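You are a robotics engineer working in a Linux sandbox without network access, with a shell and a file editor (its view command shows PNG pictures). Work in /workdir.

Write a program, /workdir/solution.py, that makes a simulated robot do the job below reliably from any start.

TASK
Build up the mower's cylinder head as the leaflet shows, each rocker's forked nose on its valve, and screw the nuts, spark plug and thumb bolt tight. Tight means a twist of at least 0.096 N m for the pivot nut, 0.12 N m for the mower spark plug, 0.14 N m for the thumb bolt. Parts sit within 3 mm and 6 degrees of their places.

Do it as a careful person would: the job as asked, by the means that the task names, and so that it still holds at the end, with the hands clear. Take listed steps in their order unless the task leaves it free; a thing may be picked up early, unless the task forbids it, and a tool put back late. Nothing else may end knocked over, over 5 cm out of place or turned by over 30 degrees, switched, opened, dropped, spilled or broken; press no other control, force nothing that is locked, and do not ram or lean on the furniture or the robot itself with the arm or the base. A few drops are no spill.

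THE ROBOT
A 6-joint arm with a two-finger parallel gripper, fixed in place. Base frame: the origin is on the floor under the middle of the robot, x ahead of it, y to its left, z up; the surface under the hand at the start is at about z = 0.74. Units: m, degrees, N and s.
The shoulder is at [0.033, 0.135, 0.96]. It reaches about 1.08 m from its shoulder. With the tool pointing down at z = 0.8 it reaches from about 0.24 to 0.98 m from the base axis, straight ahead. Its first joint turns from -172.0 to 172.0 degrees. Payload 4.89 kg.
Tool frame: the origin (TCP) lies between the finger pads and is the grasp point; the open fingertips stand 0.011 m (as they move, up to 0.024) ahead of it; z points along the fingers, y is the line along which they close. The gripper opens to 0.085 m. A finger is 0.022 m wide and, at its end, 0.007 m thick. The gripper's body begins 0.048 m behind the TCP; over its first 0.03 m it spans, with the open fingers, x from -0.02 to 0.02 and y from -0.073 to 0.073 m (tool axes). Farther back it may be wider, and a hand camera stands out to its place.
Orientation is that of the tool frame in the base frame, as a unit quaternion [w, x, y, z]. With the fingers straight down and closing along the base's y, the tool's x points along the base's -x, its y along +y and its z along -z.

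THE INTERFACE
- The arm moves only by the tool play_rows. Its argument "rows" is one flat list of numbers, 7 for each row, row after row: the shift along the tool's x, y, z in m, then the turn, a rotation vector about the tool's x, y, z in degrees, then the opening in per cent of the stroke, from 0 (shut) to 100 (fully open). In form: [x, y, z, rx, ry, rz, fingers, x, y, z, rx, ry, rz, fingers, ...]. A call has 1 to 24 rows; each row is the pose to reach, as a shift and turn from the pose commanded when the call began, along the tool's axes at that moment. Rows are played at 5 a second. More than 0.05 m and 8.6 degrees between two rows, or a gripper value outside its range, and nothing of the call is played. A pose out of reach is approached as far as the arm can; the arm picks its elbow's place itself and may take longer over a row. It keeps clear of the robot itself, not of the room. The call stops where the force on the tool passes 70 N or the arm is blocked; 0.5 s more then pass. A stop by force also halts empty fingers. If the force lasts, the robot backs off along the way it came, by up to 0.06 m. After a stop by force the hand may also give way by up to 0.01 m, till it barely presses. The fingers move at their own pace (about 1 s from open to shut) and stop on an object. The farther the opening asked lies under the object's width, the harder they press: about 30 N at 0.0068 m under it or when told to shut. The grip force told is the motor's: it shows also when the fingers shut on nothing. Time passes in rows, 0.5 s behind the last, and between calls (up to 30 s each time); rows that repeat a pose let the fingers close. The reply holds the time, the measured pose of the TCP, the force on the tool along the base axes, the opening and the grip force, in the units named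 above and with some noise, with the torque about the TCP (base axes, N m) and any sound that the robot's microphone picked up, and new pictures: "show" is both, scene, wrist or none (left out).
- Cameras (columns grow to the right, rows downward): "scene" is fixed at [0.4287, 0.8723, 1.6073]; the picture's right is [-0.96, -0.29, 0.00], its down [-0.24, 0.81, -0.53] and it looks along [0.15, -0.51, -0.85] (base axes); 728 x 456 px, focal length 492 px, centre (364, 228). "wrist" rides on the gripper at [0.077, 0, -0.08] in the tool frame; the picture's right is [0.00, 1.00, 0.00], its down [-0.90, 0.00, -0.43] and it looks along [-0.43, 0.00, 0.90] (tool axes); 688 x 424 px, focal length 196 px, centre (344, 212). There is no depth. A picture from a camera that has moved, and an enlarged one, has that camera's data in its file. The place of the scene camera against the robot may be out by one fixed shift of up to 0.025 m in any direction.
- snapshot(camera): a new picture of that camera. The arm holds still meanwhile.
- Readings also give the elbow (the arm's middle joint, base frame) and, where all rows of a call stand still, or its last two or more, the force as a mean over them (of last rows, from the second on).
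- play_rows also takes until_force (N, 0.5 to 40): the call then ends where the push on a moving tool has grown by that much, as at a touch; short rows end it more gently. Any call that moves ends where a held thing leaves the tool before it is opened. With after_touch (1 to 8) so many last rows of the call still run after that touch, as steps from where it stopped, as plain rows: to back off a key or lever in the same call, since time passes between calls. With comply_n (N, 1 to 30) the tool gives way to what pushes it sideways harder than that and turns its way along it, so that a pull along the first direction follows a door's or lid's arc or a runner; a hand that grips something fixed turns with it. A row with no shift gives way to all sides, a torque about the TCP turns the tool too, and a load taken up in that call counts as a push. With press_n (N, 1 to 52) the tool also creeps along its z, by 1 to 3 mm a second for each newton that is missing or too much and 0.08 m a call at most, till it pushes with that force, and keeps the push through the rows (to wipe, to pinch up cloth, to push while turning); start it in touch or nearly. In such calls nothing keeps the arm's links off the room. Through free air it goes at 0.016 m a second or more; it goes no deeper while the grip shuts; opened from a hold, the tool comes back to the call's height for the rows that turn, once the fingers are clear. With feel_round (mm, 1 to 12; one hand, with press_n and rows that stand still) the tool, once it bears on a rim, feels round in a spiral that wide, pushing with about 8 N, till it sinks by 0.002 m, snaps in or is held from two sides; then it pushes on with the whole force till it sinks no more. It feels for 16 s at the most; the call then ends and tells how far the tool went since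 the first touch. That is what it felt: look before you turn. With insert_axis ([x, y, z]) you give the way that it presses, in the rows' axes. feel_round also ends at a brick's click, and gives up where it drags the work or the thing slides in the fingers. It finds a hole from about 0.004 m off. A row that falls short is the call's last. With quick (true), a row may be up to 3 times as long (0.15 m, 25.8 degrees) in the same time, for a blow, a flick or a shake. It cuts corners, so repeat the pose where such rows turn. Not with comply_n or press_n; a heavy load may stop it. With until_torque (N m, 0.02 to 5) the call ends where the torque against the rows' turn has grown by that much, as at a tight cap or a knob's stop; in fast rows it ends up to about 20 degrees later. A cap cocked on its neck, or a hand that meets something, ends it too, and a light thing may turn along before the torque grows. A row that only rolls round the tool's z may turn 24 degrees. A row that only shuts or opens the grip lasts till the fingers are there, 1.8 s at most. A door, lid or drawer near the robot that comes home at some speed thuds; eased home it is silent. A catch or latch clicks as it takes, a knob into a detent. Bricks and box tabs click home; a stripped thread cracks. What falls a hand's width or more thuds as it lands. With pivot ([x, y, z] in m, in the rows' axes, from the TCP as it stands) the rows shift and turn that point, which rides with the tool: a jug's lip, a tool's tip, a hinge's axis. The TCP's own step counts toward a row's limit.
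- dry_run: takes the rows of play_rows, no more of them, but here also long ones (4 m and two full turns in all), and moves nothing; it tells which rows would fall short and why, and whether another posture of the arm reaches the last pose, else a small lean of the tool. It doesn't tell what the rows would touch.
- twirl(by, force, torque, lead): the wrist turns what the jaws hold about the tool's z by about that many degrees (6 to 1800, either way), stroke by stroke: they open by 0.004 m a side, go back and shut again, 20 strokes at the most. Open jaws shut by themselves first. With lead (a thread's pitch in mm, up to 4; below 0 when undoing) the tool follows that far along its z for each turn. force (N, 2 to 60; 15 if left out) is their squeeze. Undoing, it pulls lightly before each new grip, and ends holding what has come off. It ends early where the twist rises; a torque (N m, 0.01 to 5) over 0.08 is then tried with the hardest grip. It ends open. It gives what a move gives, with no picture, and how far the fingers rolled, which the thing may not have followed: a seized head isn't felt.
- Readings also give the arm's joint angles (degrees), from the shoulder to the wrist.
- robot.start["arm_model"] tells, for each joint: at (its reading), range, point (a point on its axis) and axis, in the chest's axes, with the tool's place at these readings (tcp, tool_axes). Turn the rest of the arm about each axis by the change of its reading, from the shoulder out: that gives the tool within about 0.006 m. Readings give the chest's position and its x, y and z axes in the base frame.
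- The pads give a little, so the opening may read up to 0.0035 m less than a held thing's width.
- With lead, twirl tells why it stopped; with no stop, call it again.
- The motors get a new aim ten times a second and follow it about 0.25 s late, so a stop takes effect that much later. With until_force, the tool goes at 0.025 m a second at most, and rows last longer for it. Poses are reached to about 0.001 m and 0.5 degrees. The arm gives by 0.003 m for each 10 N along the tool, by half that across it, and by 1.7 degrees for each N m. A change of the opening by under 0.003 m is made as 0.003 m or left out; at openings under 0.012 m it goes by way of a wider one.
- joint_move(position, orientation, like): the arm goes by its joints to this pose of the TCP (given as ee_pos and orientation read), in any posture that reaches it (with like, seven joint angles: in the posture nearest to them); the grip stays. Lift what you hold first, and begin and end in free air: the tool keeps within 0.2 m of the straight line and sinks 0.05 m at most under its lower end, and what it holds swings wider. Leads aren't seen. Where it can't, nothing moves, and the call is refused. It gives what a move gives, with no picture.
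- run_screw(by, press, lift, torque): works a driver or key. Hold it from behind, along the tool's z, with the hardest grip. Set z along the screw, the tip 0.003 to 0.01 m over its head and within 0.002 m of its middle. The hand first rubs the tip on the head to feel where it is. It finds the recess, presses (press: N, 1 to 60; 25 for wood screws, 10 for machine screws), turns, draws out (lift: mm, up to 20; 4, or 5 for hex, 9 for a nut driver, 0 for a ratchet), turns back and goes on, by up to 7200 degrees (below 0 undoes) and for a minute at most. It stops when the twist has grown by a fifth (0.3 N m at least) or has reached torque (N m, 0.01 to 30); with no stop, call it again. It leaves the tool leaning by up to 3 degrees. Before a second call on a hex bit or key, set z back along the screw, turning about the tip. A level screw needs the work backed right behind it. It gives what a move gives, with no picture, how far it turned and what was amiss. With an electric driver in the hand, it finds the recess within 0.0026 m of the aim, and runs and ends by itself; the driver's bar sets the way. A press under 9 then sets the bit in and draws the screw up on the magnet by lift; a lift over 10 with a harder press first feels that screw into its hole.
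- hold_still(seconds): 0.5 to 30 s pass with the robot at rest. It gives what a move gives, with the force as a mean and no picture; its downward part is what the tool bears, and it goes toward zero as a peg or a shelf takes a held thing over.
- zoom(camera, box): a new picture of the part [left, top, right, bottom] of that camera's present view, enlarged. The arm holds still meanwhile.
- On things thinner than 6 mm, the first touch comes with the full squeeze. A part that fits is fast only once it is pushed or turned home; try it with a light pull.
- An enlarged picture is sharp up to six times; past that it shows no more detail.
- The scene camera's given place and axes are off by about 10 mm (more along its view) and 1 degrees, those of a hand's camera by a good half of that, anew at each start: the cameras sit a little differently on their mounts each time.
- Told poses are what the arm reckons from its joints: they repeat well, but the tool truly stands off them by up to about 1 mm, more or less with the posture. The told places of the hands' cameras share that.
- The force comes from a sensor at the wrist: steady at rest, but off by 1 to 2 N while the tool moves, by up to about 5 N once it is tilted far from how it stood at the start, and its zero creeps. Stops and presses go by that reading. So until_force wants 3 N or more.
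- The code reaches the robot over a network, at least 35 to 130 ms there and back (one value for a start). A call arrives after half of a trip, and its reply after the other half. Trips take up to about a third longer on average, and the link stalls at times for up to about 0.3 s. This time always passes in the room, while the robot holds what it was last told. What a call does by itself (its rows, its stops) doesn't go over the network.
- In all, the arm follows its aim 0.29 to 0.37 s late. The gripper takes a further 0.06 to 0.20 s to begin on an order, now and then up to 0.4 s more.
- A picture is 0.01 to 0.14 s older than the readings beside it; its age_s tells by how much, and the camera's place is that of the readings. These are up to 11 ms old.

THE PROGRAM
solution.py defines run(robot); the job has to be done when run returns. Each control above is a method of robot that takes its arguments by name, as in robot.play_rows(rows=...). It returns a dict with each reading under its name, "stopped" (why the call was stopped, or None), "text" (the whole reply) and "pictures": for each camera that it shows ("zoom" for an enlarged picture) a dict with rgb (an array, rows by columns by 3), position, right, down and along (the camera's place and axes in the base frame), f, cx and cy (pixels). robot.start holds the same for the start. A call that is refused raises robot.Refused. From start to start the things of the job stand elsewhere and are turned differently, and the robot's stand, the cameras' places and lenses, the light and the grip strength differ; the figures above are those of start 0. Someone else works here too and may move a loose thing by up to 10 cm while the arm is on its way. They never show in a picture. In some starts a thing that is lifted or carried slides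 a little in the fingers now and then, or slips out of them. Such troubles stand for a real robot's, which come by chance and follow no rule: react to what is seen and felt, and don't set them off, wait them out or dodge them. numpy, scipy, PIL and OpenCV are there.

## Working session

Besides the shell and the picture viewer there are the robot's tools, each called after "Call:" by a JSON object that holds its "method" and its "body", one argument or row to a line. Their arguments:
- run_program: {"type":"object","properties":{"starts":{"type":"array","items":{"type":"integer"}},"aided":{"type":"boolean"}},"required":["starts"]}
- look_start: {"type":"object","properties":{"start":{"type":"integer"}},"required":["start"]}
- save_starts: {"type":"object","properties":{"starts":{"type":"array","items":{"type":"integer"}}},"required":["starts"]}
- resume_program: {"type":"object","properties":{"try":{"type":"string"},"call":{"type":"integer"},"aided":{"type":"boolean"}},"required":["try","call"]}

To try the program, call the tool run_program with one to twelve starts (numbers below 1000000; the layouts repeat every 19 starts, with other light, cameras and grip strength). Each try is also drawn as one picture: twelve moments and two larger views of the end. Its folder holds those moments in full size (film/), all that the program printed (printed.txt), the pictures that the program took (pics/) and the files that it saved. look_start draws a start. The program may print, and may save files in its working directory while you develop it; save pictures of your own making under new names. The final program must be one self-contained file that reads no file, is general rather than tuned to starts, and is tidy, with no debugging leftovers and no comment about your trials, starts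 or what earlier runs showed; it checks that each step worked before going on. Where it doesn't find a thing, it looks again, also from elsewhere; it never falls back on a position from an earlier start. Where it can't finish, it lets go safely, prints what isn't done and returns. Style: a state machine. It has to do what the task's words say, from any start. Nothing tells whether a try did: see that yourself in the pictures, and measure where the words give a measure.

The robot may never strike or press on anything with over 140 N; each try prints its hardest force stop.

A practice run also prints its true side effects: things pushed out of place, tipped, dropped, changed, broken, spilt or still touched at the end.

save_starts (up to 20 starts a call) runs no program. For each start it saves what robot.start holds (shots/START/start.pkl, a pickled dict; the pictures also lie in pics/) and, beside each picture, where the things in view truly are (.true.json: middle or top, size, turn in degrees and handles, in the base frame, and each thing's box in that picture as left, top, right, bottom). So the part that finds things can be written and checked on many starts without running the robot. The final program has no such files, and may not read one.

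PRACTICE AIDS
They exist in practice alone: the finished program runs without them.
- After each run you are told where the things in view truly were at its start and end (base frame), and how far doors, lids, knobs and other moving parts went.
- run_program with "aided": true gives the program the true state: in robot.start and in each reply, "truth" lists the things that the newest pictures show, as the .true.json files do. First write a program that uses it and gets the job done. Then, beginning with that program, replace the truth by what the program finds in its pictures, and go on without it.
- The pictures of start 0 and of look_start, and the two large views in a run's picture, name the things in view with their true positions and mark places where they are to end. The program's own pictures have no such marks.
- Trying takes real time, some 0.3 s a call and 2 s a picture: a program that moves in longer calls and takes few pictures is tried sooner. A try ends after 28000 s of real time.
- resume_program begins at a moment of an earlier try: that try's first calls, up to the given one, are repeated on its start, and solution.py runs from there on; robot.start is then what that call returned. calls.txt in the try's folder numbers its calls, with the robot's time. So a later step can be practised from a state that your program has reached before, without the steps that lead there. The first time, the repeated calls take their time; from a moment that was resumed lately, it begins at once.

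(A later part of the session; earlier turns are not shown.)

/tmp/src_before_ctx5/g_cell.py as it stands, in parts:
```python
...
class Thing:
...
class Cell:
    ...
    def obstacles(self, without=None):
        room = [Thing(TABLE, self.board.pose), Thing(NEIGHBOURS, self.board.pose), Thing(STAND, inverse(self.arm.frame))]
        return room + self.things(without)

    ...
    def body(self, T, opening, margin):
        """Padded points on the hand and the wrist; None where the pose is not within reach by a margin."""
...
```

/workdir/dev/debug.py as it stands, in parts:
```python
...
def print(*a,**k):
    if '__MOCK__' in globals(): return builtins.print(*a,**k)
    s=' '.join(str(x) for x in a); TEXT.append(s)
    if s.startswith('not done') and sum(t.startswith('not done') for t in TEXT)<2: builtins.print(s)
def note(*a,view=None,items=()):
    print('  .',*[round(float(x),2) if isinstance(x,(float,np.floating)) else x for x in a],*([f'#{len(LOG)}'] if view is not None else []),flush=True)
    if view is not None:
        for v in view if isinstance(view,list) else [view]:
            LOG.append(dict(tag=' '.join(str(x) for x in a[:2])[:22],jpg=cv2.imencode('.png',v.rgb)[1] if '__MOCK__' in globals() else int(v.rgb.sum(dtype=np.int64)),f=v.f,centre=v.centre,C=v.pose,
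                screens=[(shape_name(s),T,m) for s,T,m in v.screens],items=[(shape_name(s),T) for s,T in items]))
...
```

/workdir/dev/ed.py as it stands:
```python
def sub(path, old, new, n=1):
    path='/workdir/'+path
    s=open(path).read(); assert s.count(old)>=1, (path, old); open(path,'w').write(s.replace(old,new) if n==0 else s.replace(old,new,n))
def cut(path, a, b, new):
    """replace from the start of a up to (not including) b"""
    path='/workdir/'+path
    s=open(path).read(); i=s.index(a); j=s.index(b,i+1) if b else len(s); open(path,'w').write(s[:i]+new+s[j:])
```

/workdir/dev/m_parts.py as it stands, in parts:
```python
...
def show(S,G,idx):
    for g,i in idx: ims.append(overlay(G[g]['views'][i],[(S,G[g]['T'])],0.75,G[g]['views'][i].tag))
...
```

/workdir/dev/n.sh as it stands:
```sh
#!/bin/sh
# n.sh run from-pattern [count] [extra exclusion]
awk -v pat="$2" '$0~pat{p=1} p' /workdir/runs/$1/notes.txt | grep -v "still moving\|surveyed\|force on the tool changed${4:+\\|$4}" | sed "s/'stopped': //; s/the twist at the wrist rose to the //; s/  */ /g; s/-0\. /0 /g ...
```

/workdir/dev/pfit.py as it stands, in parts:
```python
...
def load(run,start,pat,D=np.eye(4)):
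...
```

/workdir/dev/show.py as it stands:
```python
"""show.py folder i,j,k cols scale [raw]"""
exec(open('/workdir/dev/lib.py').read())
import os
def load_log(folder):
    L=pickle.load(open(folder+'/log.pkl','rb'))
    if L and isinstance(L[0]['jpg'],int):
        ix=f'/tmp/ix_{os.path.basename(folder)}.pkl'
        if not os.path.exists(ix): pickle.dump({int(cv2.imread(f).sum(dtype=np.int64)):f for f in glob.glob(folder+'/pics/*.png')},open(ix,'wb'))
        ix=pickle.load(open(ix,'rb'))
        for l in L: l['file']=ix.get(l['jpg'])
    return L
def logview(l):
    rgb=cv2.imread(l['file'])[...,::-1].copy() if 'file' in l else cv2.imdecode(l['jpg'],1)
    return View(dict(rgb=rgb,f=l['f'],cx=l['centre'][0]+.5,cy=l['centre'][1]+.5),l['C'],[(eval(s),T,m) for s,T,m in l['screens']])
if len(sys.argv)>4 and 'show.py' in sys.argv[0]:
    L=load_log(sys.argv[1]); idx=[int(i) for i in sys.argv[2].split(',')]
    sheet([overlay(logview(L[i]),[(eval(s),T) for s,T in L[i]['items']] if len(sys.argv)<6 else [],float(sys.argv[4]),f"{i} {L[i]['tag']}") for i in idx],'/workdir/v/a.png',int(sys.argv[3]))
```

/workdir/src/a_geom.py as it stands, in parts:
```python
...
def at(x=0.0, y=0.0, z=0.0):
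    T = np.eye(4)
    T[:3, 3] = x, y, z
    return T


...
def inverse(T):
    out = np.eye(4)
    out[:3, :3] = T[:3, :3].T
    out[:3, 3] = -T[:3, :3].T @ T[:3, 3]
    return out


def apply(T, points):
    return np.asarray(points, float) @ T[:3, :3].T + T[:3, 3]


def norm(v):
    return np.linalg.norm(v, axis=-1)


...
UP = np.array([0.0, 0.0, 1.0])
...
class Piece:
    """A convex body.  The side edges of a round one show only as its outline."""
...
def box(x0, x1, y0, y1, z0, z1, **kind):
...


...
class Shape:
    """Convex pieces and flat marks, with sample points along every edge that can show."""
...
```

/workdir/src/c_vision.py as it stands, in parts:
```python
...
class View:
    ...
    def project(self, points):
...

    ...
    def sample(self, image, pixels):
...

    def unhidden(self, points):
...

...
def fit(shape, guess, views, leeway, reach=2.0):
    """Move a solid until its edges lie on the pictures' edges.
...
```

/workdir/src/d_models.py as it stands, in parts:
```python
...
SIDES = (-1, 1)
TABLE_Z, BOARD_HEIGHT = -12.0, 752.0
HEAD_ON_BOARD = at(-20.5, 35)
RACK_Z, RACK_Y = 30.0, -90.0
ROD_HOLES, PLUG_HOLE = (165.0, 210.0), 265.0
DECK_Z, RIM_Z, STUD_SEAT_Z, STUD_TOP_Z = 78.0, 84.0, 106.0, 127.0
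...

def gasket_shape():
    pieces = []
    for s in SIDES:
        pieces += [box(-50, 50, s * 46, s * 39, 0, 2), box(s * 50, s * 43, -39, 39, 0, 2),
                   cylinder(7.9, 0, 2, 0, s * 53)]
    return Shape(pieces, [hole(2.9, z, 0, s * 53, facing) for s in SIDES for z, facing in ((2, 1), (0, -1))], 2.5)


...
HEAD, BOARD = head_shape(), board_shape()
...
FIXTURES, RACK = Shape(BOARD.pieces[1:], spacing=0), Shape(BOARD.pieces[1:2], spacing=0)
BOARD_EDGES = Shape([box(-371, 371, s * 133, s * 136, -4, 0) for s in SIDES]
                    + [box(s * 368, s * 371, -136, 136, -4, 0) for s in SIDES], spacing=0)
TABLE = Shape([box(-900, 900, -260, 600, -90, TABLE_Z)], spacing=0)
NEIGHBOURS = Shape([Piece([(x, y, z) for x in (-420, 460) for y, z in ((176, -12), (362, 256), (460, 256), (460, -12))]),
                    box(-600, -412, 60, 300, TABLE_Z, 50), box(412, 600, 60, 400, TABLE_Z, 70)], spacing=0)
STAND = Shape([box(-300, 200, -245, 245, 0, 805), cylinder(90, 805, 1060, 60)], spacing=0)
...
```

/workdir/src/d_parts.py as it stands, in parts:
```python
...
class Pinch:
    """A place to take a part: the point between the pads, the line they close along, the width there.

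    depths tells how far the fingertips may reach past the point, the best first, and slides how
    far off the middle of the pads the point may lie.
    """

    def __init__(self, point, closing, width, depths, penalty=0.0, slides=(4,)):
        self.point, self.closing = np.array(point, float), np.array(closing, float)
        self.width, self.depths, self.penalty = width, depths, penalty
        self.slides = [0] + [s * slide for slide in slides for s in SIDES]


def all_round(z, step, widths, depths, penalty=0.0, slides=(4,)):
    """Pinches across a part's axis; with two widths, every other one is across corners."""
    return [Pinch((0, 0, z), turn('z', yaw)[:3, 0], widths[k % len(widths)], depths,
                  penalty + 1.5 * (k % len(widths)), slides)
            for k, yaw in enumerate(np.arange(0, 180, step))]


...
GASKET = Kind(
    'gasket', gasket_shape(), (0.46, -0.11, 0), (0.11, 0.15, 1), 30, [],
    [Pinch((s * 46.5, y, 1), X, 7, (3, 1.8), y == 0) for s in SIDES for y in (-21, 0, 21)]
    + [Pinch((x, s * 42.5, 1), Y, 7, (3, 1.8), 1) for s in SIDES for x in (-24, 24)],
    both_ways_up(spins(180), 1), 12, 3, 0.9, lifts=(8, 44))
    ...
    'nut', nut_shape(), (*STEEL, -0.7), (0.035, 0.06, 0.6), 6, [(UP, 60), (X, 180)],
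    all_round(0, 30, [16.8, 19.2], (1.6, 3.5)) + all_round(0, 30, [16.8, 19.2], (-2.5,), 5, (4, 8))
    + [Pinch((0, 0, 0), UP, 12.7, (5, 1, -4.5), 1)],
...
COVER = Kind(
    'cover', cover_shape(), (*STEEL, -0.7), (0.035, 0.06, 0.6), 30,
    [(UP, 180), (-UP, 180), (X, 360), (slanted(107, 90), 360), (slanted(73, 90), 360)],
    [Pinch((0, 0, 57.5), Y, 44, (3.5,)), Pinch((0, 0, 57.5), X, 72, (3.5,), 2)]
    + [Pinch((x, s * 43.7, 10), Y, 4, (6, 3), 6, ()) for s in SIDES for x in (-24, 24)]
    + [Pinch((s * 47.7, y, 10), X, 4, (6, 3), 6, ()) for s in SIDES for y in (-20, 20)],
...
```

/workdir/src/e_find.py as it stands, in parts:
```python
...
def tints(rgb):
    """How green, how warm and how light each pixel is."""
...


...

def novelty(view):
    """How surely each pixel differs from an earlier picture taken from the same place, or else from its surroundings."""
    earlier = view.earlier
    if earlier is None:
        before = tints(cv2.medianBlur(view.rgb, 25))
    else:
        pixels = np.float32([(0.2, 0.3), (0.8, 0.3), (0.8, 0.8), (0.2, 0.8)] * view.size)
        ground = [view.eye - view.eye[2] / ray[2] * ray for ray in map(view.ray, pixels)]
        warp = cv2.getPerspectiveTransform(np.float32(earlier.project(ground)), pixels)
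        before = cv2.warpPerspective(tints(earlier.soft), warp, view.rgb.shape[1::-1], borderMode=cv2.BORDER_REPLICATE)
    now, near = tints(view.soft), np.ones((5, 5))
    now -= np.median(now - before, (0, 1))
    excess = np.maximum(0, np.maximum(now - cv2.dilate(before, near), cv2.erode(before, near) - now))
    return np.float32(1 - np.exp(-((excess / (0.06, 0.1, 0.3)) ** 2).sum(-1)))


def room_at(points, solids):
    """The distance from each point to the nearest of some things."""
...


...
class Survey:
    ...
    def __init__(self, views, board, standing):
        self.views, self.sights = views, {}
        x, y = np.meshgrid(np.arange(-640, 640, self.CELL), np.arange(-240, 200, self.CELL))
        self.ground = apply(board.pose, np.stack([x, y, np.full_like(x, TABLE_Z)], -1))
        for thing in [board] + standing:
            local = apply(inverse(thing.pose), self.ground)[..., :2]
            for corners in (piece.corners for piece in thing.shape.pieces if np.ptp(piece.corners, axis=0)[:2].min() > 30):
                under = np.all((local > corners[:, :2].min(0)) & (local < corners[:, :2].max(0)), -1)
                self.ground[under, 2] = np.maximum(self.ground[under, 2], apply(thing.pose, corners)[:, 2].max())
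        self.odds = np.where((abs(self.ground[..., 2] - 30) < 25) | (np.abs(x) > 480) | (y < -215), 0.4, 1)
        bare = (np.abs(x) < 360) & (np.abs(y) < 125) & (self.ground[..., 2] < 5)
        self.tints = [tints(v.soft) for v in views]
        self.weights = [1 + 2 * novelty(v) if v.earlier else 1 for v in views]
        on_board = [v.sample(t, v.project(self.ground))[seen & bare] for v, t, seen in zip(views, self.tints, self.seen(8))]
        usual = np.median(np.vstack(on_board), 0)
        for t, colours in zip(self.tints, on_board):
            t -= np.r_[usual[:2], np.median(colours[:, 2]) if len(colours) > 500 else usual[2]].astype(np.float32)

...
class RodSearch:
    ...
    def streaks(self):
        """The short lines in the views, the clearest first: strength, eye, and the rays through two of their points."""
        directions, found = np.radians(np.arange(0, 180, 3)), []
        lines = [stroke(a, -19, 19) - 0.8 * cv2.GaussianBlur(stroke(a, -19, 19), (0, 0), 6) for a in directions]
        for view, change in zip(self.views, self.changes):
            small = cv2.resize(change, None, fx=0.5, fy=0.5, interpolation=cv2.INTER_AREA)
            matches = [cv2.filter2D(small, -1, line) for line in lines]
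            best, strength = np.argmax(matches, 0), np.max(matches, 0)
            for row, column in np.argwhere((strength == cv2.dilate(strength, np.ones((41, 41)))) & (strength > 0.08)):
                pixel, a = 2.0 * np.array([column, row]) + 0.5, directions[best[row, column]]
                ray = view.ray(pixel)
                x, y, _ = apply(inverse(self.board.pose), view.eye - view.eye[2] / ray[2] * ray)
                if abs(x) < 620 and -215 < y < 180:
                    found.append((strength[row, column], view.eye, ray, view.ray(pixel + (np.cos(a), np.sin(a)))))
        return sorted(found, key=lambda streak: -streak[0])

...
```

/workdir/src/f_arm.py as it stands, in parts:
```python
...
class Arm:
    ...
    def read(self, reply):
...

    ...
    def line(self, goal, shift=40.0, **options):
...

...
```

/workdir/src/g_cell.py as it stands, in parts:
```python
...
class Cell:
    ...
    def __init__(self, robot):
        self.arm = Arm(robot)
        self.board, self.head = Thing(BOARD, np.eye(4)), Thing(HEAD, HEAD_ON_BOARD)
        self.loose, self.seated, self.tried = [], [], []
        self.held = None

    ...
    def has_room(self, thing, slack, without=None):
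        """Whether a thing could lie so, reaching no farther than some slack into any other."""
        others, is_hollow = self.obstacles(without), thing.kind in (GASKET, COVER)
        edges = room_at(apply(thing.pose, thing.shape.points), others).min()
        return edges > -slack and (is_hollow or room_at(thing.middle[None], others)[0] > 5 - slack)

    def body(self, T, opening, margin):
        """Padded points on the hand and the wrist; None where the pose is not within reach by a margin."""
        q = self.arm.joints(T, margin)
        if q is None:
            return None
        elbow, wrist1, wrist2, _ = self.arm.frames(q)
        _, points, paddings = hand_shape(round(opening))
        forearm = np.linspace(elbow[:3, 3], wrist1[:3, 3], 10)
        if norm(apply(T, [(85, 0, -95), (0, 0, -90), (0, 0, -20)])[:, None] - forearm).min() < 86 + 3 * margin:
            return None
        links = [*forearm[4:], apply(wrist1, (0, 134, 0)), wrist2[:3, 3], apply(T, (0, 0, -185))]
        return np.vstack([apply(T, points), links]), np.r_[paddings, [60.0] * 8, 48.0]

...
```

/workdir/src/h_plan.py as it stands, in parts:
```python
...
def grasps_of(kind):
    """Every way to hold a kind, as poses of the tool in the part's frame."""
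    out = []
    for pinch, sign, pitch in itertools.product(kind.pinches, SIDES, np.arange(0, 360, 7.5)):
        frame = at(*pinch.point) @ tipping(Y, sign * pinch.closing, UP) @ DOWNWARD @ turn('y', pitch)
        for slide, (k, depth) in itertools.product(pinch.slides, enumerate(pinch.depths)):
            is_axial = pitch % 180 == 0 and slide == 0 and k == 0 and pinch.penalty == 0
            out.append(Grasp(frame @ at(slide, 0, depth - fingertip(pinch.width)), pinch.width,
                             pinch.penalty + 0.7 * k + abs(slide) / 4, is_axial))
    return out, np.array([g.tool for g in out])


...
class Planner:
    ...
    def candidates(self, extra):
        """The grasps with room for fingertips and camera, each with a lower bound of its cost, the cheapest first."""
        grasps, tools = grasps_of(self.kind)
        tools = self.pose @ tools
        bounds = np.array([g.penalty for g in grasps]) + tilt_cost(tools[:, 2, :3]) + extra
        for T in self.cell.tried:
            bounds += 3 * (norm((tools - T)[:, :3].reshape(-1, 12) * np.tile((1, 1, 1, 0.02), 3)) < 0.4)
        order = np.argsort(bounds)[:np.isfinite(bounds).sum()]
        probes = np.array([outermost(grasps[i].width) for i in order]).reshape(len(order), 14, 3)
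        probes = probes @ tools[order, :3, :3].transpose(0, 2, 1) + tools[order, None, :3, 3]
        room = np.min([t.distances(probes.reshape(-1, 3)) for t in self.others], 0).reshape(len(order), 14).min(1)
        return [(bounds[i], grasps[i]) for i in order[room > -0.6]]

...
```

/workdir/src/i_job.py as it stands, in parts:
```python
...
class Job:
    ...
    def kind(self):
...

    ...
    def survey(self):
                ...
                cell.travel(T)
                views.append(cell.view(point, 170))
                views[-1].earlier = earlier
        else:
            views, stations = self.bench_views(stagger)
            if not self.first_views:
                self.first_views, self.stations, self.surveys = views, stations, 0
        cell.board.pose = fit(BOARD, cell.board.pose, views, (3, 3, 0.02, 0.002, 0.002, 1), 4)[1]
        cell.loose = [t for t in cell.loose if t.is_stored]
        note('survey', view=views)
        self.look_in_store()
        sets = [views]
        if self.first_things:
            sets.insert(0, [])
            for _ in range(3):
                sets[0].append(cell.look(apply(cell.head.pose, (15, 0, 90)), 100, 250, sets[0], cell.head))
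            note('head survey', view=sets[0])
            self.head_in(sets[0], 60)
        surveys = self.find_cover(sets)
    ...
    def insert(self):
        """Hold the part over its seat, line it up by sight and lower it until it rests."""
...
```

```bash
cd /workdir; cp dev/final_v1.py solution.py; grep -n "surveyed" runs/021_start209/notes.txt | head -12; sh dev/n.sh 021_start209 "choose\\\\] nut" 70
```

```text
4:  . surveyed cover 0.72 [278.58  -3.18  32.01] 0.09
5:  . surveyed thumb bolt 0.57 [ 158.4  -131.19    4.29] 95.04
6:  . surveyed rocker 0.71 [-347.53  -28.08    5.8 ] 6.5
7:  . surveyed rocker 0.66 [   8.86 -128.69    5.96] 0.17
8:  . surveyed nut 0.7 [-125.74 -104.69    5.55] 3.39
9:  . surveyed nut 0.59 [-39.03 148.26  -3.4 ] 90.79
119:  . surveyed cover 0.73 [278.51  -3.31  32.23] 0.13
120:  . surveyed thumb bolt 0.6 [ 156.97 -133.47    1.29] 89.27
121:  . surveyed nut 0.74 [-39.07 148.1   -3.77] 91.37
122:  . surveyed nut 0.78 [-125.97 -104.52    6.09] 0.87
137:  . surveyed cover 0.72 [278.02  -3.39  32.83] 0.37
138:  . surveyed thumb bolt 0.59 [ 156.87 -133.46    1.39] 89.14
[choose] nut
 . located nut 0.7 [-38.99 147.93 -2.92] 90.37 #59
 . truth - mine [0 0.1 -1.1] tilt 90 90 yaw 119
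 . plan False opening 33.2 up in tool [0.25 0.01 -0.97] penalty 8.5 askew [0. 0. 0.]
 . last look 0.74 [-0.01 0.29 0.02 -0.02 0 0. ] #61
 ! t 369.2 stopped in row 1: the held thing left the tool; the commanded pose is now the measured one {}
 . gripped 14.0 19.2 short 0.8
pick: the fingers did not close on the nut
[recover] nut
[survey] nut
 . survey #62
 . head survey #70
 . head 0.65 [-0.19 -0.16 0. -0.01 0.04 -0.04] #73
[choose] nut
 . located nut 0.67 [-39.1 147.78 -3.18] 89.9 #74
 . truth - mine [0.1 0.2 0.2] tilt 90 90 yaw -165
 . plan False opening 33.2 up in tool [0.26 -0.02 -0.97] penalty 8.5 askew [0. 0. 0.]
 . last look 0.79 [-0.03 -0.24 -0.32 -0.03 0. 0 ] #76
 ! t 471.7 stopped in row 1: the held thing left the tool; the commanded pose is now the measured one {}
 . gripped 10.1 19.2 short -0.14
pick: the fingers did not close on the nut
[recover] nut
 ! t 472.6 stopped in row 1: the held thing left the tool; the commanded pose is now the measured one {}
[survey] nut
 . survey #77
 . head survey #85
 . head 0.66 [-0.19 -0.13 -0.03 0.01 0.04 -0.05] #88
[choose] nut
 . located nut 0.64 [-39.04 148.37 -2.94] 89.99 #89
 . truth - mine [0. -0.4 -0.1] tilt 90 90 yaw 179
 . plan False opening 33.2 up in tool [0.26 0.02 -0.97] penalty 8.5 askew [0. 0. 0.]
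 . last look 0.72 [-0.02 0.03 0.09 -0.02 0 0. ] #91
 ! t 567.6 stopped in row 1: the held thing left the tool; the commanded pose is now the measured one {}
 . gripped 10.1 19.2 short 0.22
pick: the fingers did not close on the nut
[recover] nut
[survey] nut
 . survey #92
 . head survey #100
 . head 0.66 [-0.16 -0.1 -0.11 0.01 0.04 -0.05] #103
[choose] nut
 . located nut 0.64 [-39.75 148.51 -2.81] 90.01 #104
 . truth - mine [-0.2 -0.5 -0.2] tilt 90 90 yaw -98
 . plan False opening 33.2 up in tool [0.26 0.01 -0.97] penalty 8.5 askew [0. 0. 0.]
 . last look 0.73 [-0.01 0.09 -0.02 -0.06 0 0. ] #106
 . gripped 14.0 19.2 short -2.12
pick: the fingers did not close on the nut
[recover] nut
[survey] nut
 . survey #107
 . head survey #115
 . head 0.66 [-0.06 -0.22 0.11 0 0.05 -0.04] #118
[choose] nut
 . located nut 0.68 [-39.03 148.24 -3.1 ] 89.86 #119
 . truth - mine [0. -0.2 0.1] tilt 90 90 yaw -135
 . plan False opening 33.2 up in tool [0.26 -0.01 -0.97] penalty 8.5 askew [0. 0. 0.]
 . last look 0.78 [-0.02 -0.2 0.09 -0.03 0. 0. ] #121
 . gripped 13.7 19.2 short -2.42
pick: the fingers did not close on the nut
[recover] nut
[survey] nut
 . survey #122
 . head survey #130
 . head 0.67 [-0.08 -0.08 0.08 0 0.04 -0.04] #133
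[choose] nut
 . located nut 0.64 [-38.4 147.93 -2.49] 90.27 #134
 . truth - mine [-0.6 0.1 -0.5] tilt 90 90 yaw -107
 . plan False opening 33.2 up in tool [0.25 -0.01 -0.97] penalty 8.5 askew [0. 0. 0.]
 . last look 0.75 [-0.03 -0.24 -0.11 -0.04 0. 0. ] #136
 . gripped 12.9 19.2 short -2.51
```

```bash
cd /workdir; cat dev/t_plan.py; cat dev/lib.py | head -60; python3 - <<'EOF'
import json,glob,numpy as np
for L in range(19):
    fs=glob.glob(f'/workdir/shots/{L}/pics/*scene.true.json')
    d=json.load(open(fs[0])); d=d if isinstance(d,list) else d.get('things',d)
    if L==0: print([ (t['name'],t.get('size')) for t in d]); print([t for t in d if 'leaf' in t['name']])
    b=[t for t in d if 'board' in t['name']]; l=[t for t in d if 'leaf' in t['name']]
    if b and l: print(L, np.round(1000*(np.array(l[0]['centre'])-b[0]['centre'])), l[0]['yaw'], l[0]['size'])
EOF
```

```text
"""plans for all parts of a layout, from the truth"""
exec(open('/workdir/dev/lib.py').read()); exec(open('/workdir/dev/debug.py').read()); exec(open('/workdir/dev/mock.py').read())
KIND=dict(gasket=GASKET,rod=ROD,rocker=ROCKER,nut=NUT,plug=PLUG,cover=COVER,bolt=BOLT)
for a in sys.argv[1:]:
    m=Mock(int(a)); cell=Cell(m); cell.arm.shift_frame(m.B)
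    cell.loose=[Thing(KIND[b.name].shape,inverse(m.B)@b.T,KIND[b.name]) for b in m.bodies]
    print('layout',a)
    for kind,seat in STEPS:
        part=min([t for t in cell.loose if t.kind is kind],key=lambda t:norm(t.middle-(cell.head.pose@seat)[:3,3])); t=time.time()
        P=Planner(cell,part,cell.head.pose@seat); c,d=P.direct(); way='direct'
        if c>AWKWARD: c,d=P.by_way_of_the_board(); way='board'
        if not d:
            try: pl=P.plan(False); d=(pl.grasp,pl.opening,np.eye(4)); way=f'askew {to_vector(pl.askew)[3:].round()}'
            except Trouble: pass
        if d:
            g,o,goal=d; T=part.pose@g.tool; U=cell.head.pose@seat@goal@g.tool if way=='direct' else goal
            ln=lambda T:np.round([np.degrees(np.arctan2(T[2,0],-T[2,2])),np.degrees(np.arcsin(T[2,1]))]).astype(int)
            print(f'  {kind.name:10s} {way} cost {c:.2f} pen {g.penalty:.1f} w {g.width} open {o:.0f} tcp {g.tool[:3,3].round(1)} pick {ln(T)} put {ln(U)} room {cell.clearance(T,o,P.others):.1f} {cell.clearance(U,g.width+8,P.others):.1f} {time.time()-t:.1f}s')
        else: print('  ',kind.name,'NO PLAN')
        cell.loose.remove(part); cell.seated.append((kind,seat))
import os
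os.environ.update(OMP_NUM_THREADS="1",OPENBLAS_NUM_THREADS="1")
import glob,pickle,sys,time,json
for _f in sorted(glob.glob('/workdir/src/[a-z]_*.py')): exec(compile(open(_f).read(),_f,'exec'))
np.set_printoptions(precision=2,suppress=True,linewidth=200)
exec(open('/workdir/dev/draw.py').read())
__MOCK__=True
cv2.setNumThreads(1)
[('cover gasket', [0.1, 0.122, 0.002]), ('push rod', [0.006, 0.006, 0.088]), ('rocker arm', [0.018, 0.058, 0.013]), ('push rod', [0.006, 0.006, 0.088]), ('rocker arm', [0.018, 0.058, 0.013]), ('valve cover', [0.1, 0.122, 0.064]), ('pivot nut', [0.017, 0.02, 0.013]), ('pivot nut', [0.017, 0.02, 0.013]), ('mower spark plug', [0.024, 0.021, 0.073]), ('thumb bolt', [0.03, 0.03, 0.076]), ('mower cylinder head', [0.215, 0.15, 0.127])]
[]
```

```bash
cd /workdir; grep -l leaflet shots/*/pics/*.true.json | wc -l; python3 - <<'EOF'
import json,glob,numpy as np
for f in sorted(glob.glob('/workdir/shots/*/pics/*.true.json')):
    d=json.load(open(f)); d=d if isinstance(d,list) else d.get('things',d)
    h=[t for t in d if 'head' in t['name']]; l=[t for t in d if 'leaf' in t['name']]
    if l: print(f.split('/')[3], h and np.round(1000*(np.array(l[0]['centre'])-h[0]['centre'])), l[0]['yaw'], l[0]['size'], l[0].get('tilt'))
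EOF
ls runs/020_start209/pics | tail -5
```

```text
0
994_zoom.png
996_zoom.json
996_zoom.png
998_zoom.json
998_zoom.png
```

```bash
cd /workdir; cat > /tmp/sheet.py <<'EOF'
import sys,glob,json,cv2,numpy as np,os
d,a,b,fmin=sys.argv[1],int(sys.argv[2]),int(sys.argv[3]),float(sys.argv[4])
fs=sorted(glob.glob(f'/workdir/runs/{d}/pics/*.png'),key=lambda f:int(os.path.basename(f).split('_')[0]))
ims=[]
for f in fs:
    n=int(os.path.basename(f).split('_')[0]); j=json.load(open(f[:-4]+'.json'))
    ff=j.get('f',j.get('focal',0))
    if a<=n<=b and ff>fmin:
        im=cv2.resize(cv2.imread(f),(215,132),interpolation=cv2.INTER_AREA); cv2.putText(im,str(n),(2,12),0,.45,(0,255,255),1); ims.append(im)
print(len(ims)); C=7
ims=ims[:63]; ims+=[0*ims[0]]*(-len(ims)%C)
cv2.imwrite('/workdir/v/a.png',np.vstack([np.hstack(ims[i:i+C]) for i in range(0,len(ims),C)]))
EOF
cat runs/020_start209/pics/998_zoom.json; python3 /tmp/sheet.py 020_start209 380 1080 900
```

```text
{"position": [0.6764, 0.4377, 1.0724], "right": [-1.0, 0.0007, 0.0001], "down": [0.0006, 0.9678, -0.2516], "along": [-0.0002, -0.2516, -0.9678], "f": 516.0, "cx": 342.6, "cy": 277.9, "age_s": 0.132}60
```

View /workdir/v/a.png

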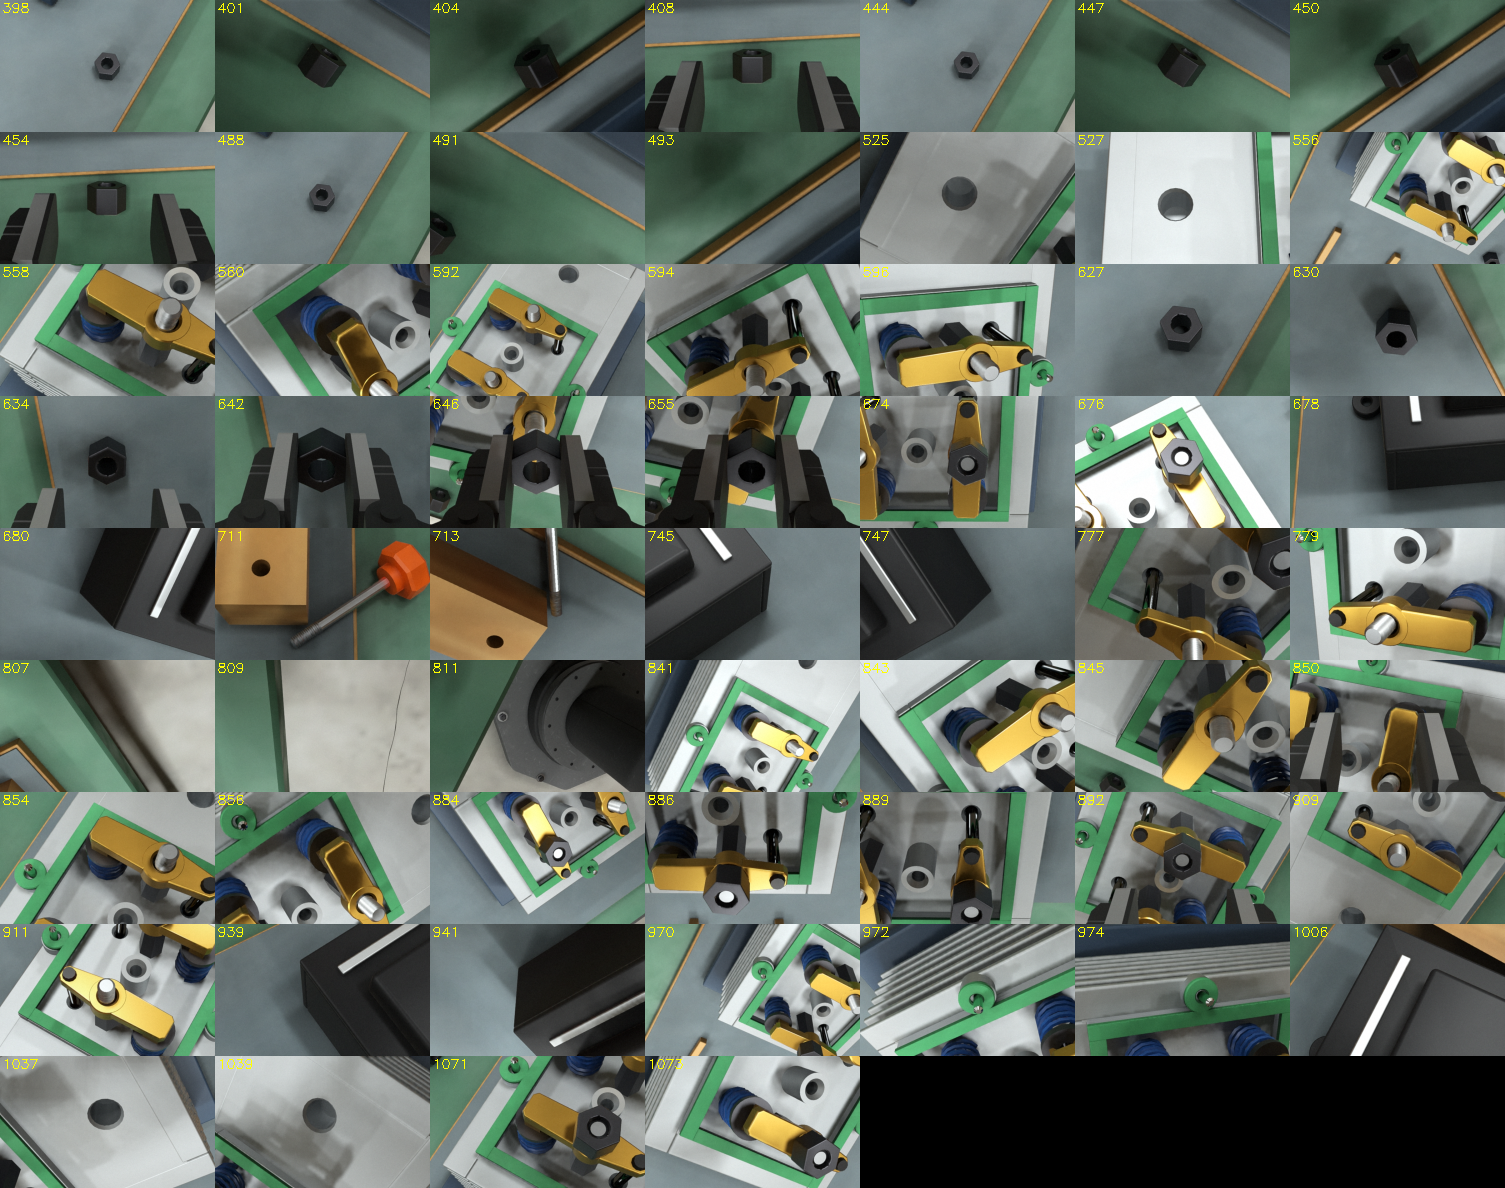

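```bash
cd /workdir; grep -n "NEIGHBOURS" src/*.py dev/*.py | cut -c1-170; python3 dev/show.py runs/021_start209 1,2,3,4,5,6,7,8 4 0.55 raw; grep -n "survey #\|calibration" runs/021_start209/notes.txt | head -3
```

```text
src/d_models.py:97:NEIGHBOURS = Shape([Piece([(x, y, z) for x in (-420, 460) for y, z in ((176, -12), (362, 256), (460, 256), (460, -12))]),
src/g_cell.py:49:        room = [Thing(TABLE, self.board.pose), Thing(NEIGHBOURS, self.board.pose), Thing(STAND, inverse(self.arm.frame))]
src/i_job.py:200:        taken = cell.things()[2:] + [Thing(NEIGHBOURS, cell.board.pose)]
src/i_job.py:224:        fixed = [cell.head] + [Thing(shape, cell.board.pose) for shape in (FIXTURES, BOARD_EDGES, NEIGHBOURS)]
dev/final_v1.py:568:NEIGHBOURS = Shape([Piece([(x, y, z) for x in (-420, 460) for y, z in ((176, -12), (362, 256), (460, 256), (460, -12))]),
dev/final_v1.py:1146:        room = [Thing(TABLE, self.board.pose), Thing(NEIGHBOURS, self.board.pose), Thing(STAND, inverse(self.arm.frame))]
dev/final_v1.py:1691:        taken = cell.things()[2:] + [Thing(NEIGHBOURS, cell.board.pose)]
dev/final_v1.py:1714:        fixed = [cell.head] + [Thing(shape, cell.board.pose) for shape in (FIXTURES, BOARD_EDGES, NEIGHBOURS)]
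1:  . calibration 0.14 5 [-0.27  9.65 -4.79  0.15 -0.21 -0.21] #0
3:  . survey #1
116:  . survey #62
```

View /workdir/v/a.png

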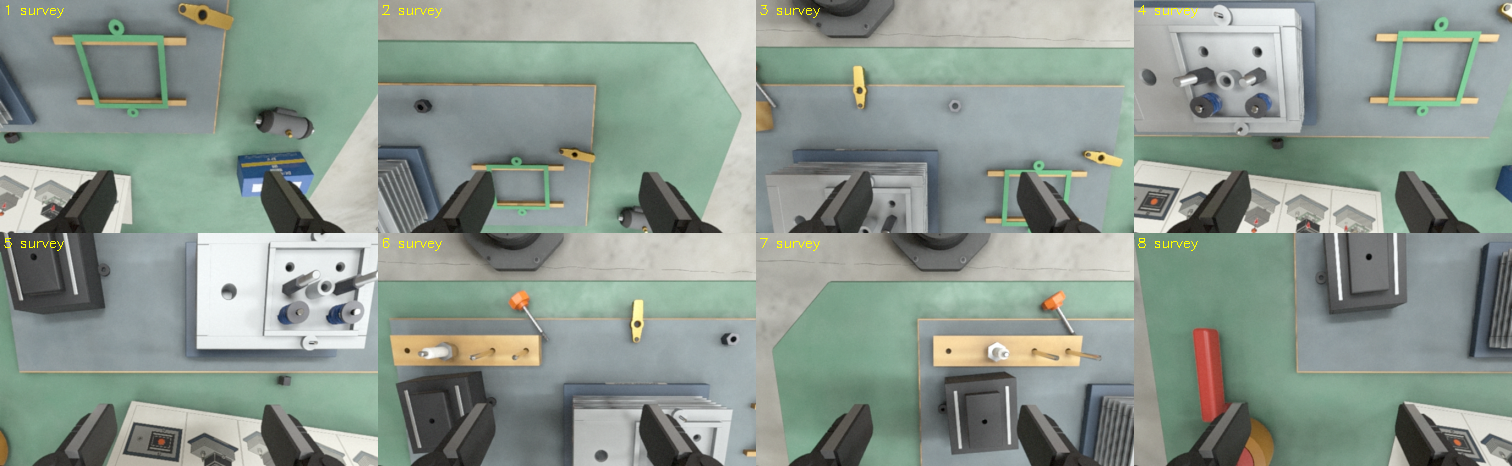

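```bash
cd /workdir; cat > /tmp/e3.py <<'EOF'
import sys; sys.path.insert(0,'/workdir/dev')
from ed import *
cut('src/d_models.py','NEIGHBOURS = Shape(','STAND = ','')
sub('src/d_models.py','''def gasket_shape():''','''def neighbours_shape(feet):
    """The leaflet, whose foot stands so far back in each of the STRIPS, and the room taken at the board's ends."""
    slopes = [Piece([(x, y, z) for x in (left, right) for y, z in ((foot, TABLE_Z), (362, 256), (460, 256), (460, TABLE_Z))])
              for left, right, foot in zip(STRIPS, STRIPS[1:], feet)]
    return Shape(slopes + [box(-600, -412, 60, 300, TABLE_Z, 50), box(412, 600, 60, 400, TABLE_Z, 70)], spacing=0)


def gasket_shape():''')
sub('src/d_models.py','''HEAD_ON_BOARD = at(-20.5, 35)
''','''HEAD_ON_BOARD = at(-20.5, 35)
STRIPS, NEAREST_FOOT, FARTHEST_FOOT = np.linspace(-420, 460, 12), 176.0, 250.0
''')
sub('src/e_find.py','''def novelty(view):''','''def leaflet_feet(views, board):
    """How far back the bare, green table shows behind the board, in each of the STRIPS."""
    x, y = np.meshgrid(np.arange(STRIPS[0], STRIPS[-1], 4.0), np.arange(NEAREST_FOOT, FARTHEST_FOOT, 2.0))
    ground = apply(board.pose, np.stack([x, y, np.full_like(x, TABLE_Z)], -1))
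    seen, bare, feet = np.zeros(x.shape, bool), np.zeros(x.shape, bool), []
    for v in views:
        shown, colours = v.unhidden(ground.reshape(-1, 3)).reshape(x.shape), v.sample(tints(v.soft), v.project(ground))
        seen, bare = seen | shown, bare | shown & (colours[..., 0] > 0.1) & (colours[..., 1] < 0.2)
    for left, right in zip(STRIPS, STRIPS[1:]):
        strip = (x[0] > left - 16) & (x[0] < right + 16)
        is_taken = ((seen & ~bare)[:, strip].sum(1) > 2) | (seen[:, strip].mean(1) < 0.4)
        feet.append(max(NEAREST_FOOT, y[is_taken, 0].min(initial=FARTHEST_FOOT) - 4))
    return feet


def novelty(view):''')
sub('src/e_find.py','np.arange(-240, 200, self.CELL))','np.arange(-240, FARTHEST_FOOT, self.CELL))')
sub('src/e_find.py','-215 < y < 180:','-215 < y < FARTHEST_FOOT:')
sub('src/g_cell.py','''        self.loose, self.seated, self.tried = [], [], []
''','''        self.neighbours = neighbours_shape([NEAREST_FOOT] * len(STRIPS))
        self.loose, self.seated, self.tried = [], [], []
''')
sub('src/g_cell.py','''        room = [Thing(TABLE, self.board.pose), Thing(NEIGHBOURS, self.board.pose), Thing(STAND, inverse(self.arm.frame))]
''','''        room = [Thing(shape, self.board.pose) for shape in (TABLE, self.neighbours)] + [Thing(STAND, inverse(self.arm.frame))]
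''')
cut('src/g_cell.py','''        """Whether a thing could lie so''','''    def body(''','''        """Whether a thing could lie so: not buried, and reaching no farther than some slack into any other."""
        others = self.obstacles(without)
        middle, above = room_at(np.array([thing.middle, thing.middle + 12 * UP]), others)
        is_buried = thing.kind not in (GASKET, COVER) and middle < (5 - slack if above > 0 else 0)
        return not is_buried and room_at(apply(thing.pose, thing.shape.points), others).min() > -slack

''')
sub('src/i_job.py','[Thing(NEIGHBOURS, cell.board.pose)]','[Thing(cell.neighbours, cell.board.pose)]')
sub('src/i_job.py','(FIXTURES, BOARD_EDGES, NEIGHBOURS)','(FIXTURES, BOARD_EDGES, cell.neighbours)')
sub('src/i_job.py','''        cell.loose = [t for t in cell.loose if t.is_stored]
        note('survey', view=views)
''','''        if views is self.first_views:
            cell.neighbours = neighbours_shape(leaflet_feet(views, cell.board))
            note('feet', leaflet_feet(views, cell.board))
        cell.loose = [t for t in cell.loose if t.is_stored]
        note('survey', view=views)
''')
# pinches
sub('src/d_parts.py','''    far off the middle of the pads the point may lie.
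    """

    def __init__(self, point, closing, width, depths, penalty=0.0, slides=(4,)):
        self.point, self.closing = np.array(point, float), np.array(closing, float)
        self.width, self.depths, self.penalty = width, depths, penalty
''','''    far off the middle of the pads the point may lie, and slant how far the tool may be off the part's axis.
    """

    def __init__(self, point, closing, width, depths, penalty=0.0, slides=(4,), slant=90):
        self.point, self.closing = np.array(point, float), np.array(closing, float)
        self.width, self.depths, self.penalty = width, depths, penalty
        self.pitches = [pitch for pitch in np.arange(0, 360, 7.5) if min(pitch % 180, -pitch % 180) <= slant]
''')
sub('src/d_parts.py','''def all_round(z, step, widths, depths, penalty=0.0, slides=(4,)):''','''def all_round(z, step, widths, depths, penalty=0.0, slides=(4,), slant=90):''')
sub('src/d_parts.py','''penalty + 1.5 * (k % len(widths)), slides)''','''penalty + 1.5 * (k % len(widths)), slides, slant)''')
sub('src/d_parts.py','''(-2.5,), 5, (4, 8))''','''(-2.5,), 5, (4, 8), 30)''')
sub('src/h_plan.py','''    for pinch, sign, pitch in itertools.product(kind.pinches, SIDES, np.arange(0, 360, 7.5)):
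''','''    for pinch, sign, pitch in ((p, s, pitch) for p in kind.pinches for s in SIDES for pitch in p.pitches):
''')
sub('src/h_plan.py','''        for T in self.cell.tried:
            bounds += 3 * (norm((tools - T)[:, :3].reshape(-1, 12) * np.tile((1, 1, 1, 0.02), 3)) < 0.4)
''','''        bounds += 3 * sum(norm((tools - T)[:, :3].reshape(-1, 12) * np.tile((1, 1, 1, 0.02), 3)) < 0.4
                          for T in self.cell.tried) ** 2
''')
EOF
python3 /tmp/e3.py; cat > dev/t_feet.py <<'EOF'
exec(open('/workdir/dev/show.py').read())
ims=[]
for folder in sys.argv[1:]:
    L=load_log(folder); views=[logview(l) for l in L if l['tag'].startswith('survey')][:8]
    B=[T for s,T,m in [l for l in L if l['tag'].startswith('survey')][0]['screens'] if s=='BOARD'][0]
    board=Thing(BOARD,fit(BOARD,B,views,(3,3,.02,.002,.002,1),4)[1]); t=time.time(); feet=leaflet_feet(views,board); print(folder,np.array(feet),round(time.time()-t,2))
    x,y=np.meshgrid(np.arange(-500,500,1.5),np.arange(300,100,-1.5)); g=apply(board.pose,np.stack([x,y,0*x-12],-1)); im=np.zeros((*x.shape,3),np.uint8)
    for v in views:
        s=v.unhidden(g.reshape(-1,3)).reshape(x.shape); im[s]=v.sample(v.rgb,v.project(g))[s]
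    for a,b,f in zip(STRIPS,STRIPS[1:],feet): cv2.line(im,(int((a+500)/1.5),int((300-f)/1.5)),(int((b+500)/1.5),int((300-f)/1.5)),(255,0,0),1)
    ims.append(im)
ims+=[0*ims[0]]*(len(ims)%2)
cv2.imwrite('/workdir/v/a.png',np.vstack([np.hstack(ims[i:i+2]) for i in range(0,len(ims),2)])[...,::-1])
EOF
ls -d runs/01[45]_* | tr '\n' ' '; timeout 500 python3 dev/t_feet.py runs/021_start209 $(ls -d runs/01[45]_* | head -15)
```

```text
runs/014_start57 runs/014_start58 runs/014_start59 runs/014_start60 runs/014_start66 runs/014_start67 runs/014_start68 runs/014_start69 runs/015_start70 runs/015_start71 runs/015_start72 runs/015_start73 runs/015_start74 runs/015_start75 runs/015_start83 runs/015_start88 runs/021_start209 [246. 246. 240. 228. 216. 202. 190. 182. 246. 246. 214.] 0.07
runs/014_start57 [246. 246. 242. 230. 218. 202. 190. 184. 212. 246. 208.] 0.09
runs/014_start58 [246. 176. 176. 178. 178. 178. 178. 182. 246. 246. 208.] 0.08
runs/014_start59 [246. 246. 246. 176. 176. 176. 178. 180. 184. 188. 210.] 0.07
runs/014_start60 [246. 176. 176. 176. 176. 176. 176. 176. 246. 176. 176.] 0.09
runs/014_start66 [246. 246. 176. 176. 176. 180. 186. 194. 202. 246. 208.] 0.07
runs/014_start67 [246. 176. 176. 176. 190. 204. 218. 232. 246. 246. 208.] 0.1
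runs/014_start68 [246. 246. 198. 196. 192. 188. 186. 184. 184. 246. 210.] 0.09
runs/014_start69 [246. 246. 198. 198. 202. 206. 210. 216. 220. 246. 218.] 0.1
runs/015_start70 [246. 246. 246. 176. 176. 176. 176. 176. 176. 176. 208.] 0.09
runs/015_start71 [246. 176. 176. 186. 196. 208. 214. 246. 246. 246. 210.] 0.11
runs/015_start72 [246. 246. 184. 184. 194. 206. 218. 234. 246. 246. 214.] 0.09
runs/015_start73 [246. 246. 176. 176. 176. 182. 192. 202. 212. 246. 208.] 0.09
runs/015_start74 [246. 246. 176. 176. 178. 184. 192. 198. 206. 246. 208.] 0.1
runs/015_start75 [246. 182. 178. 176. 176. 176. 176. 246. 246. 246. 208.] 0.1
runs/015_start83 [246. 246. 176. 176. 192. 206. 224. 238. 246. 246. 212.] 0.11
```

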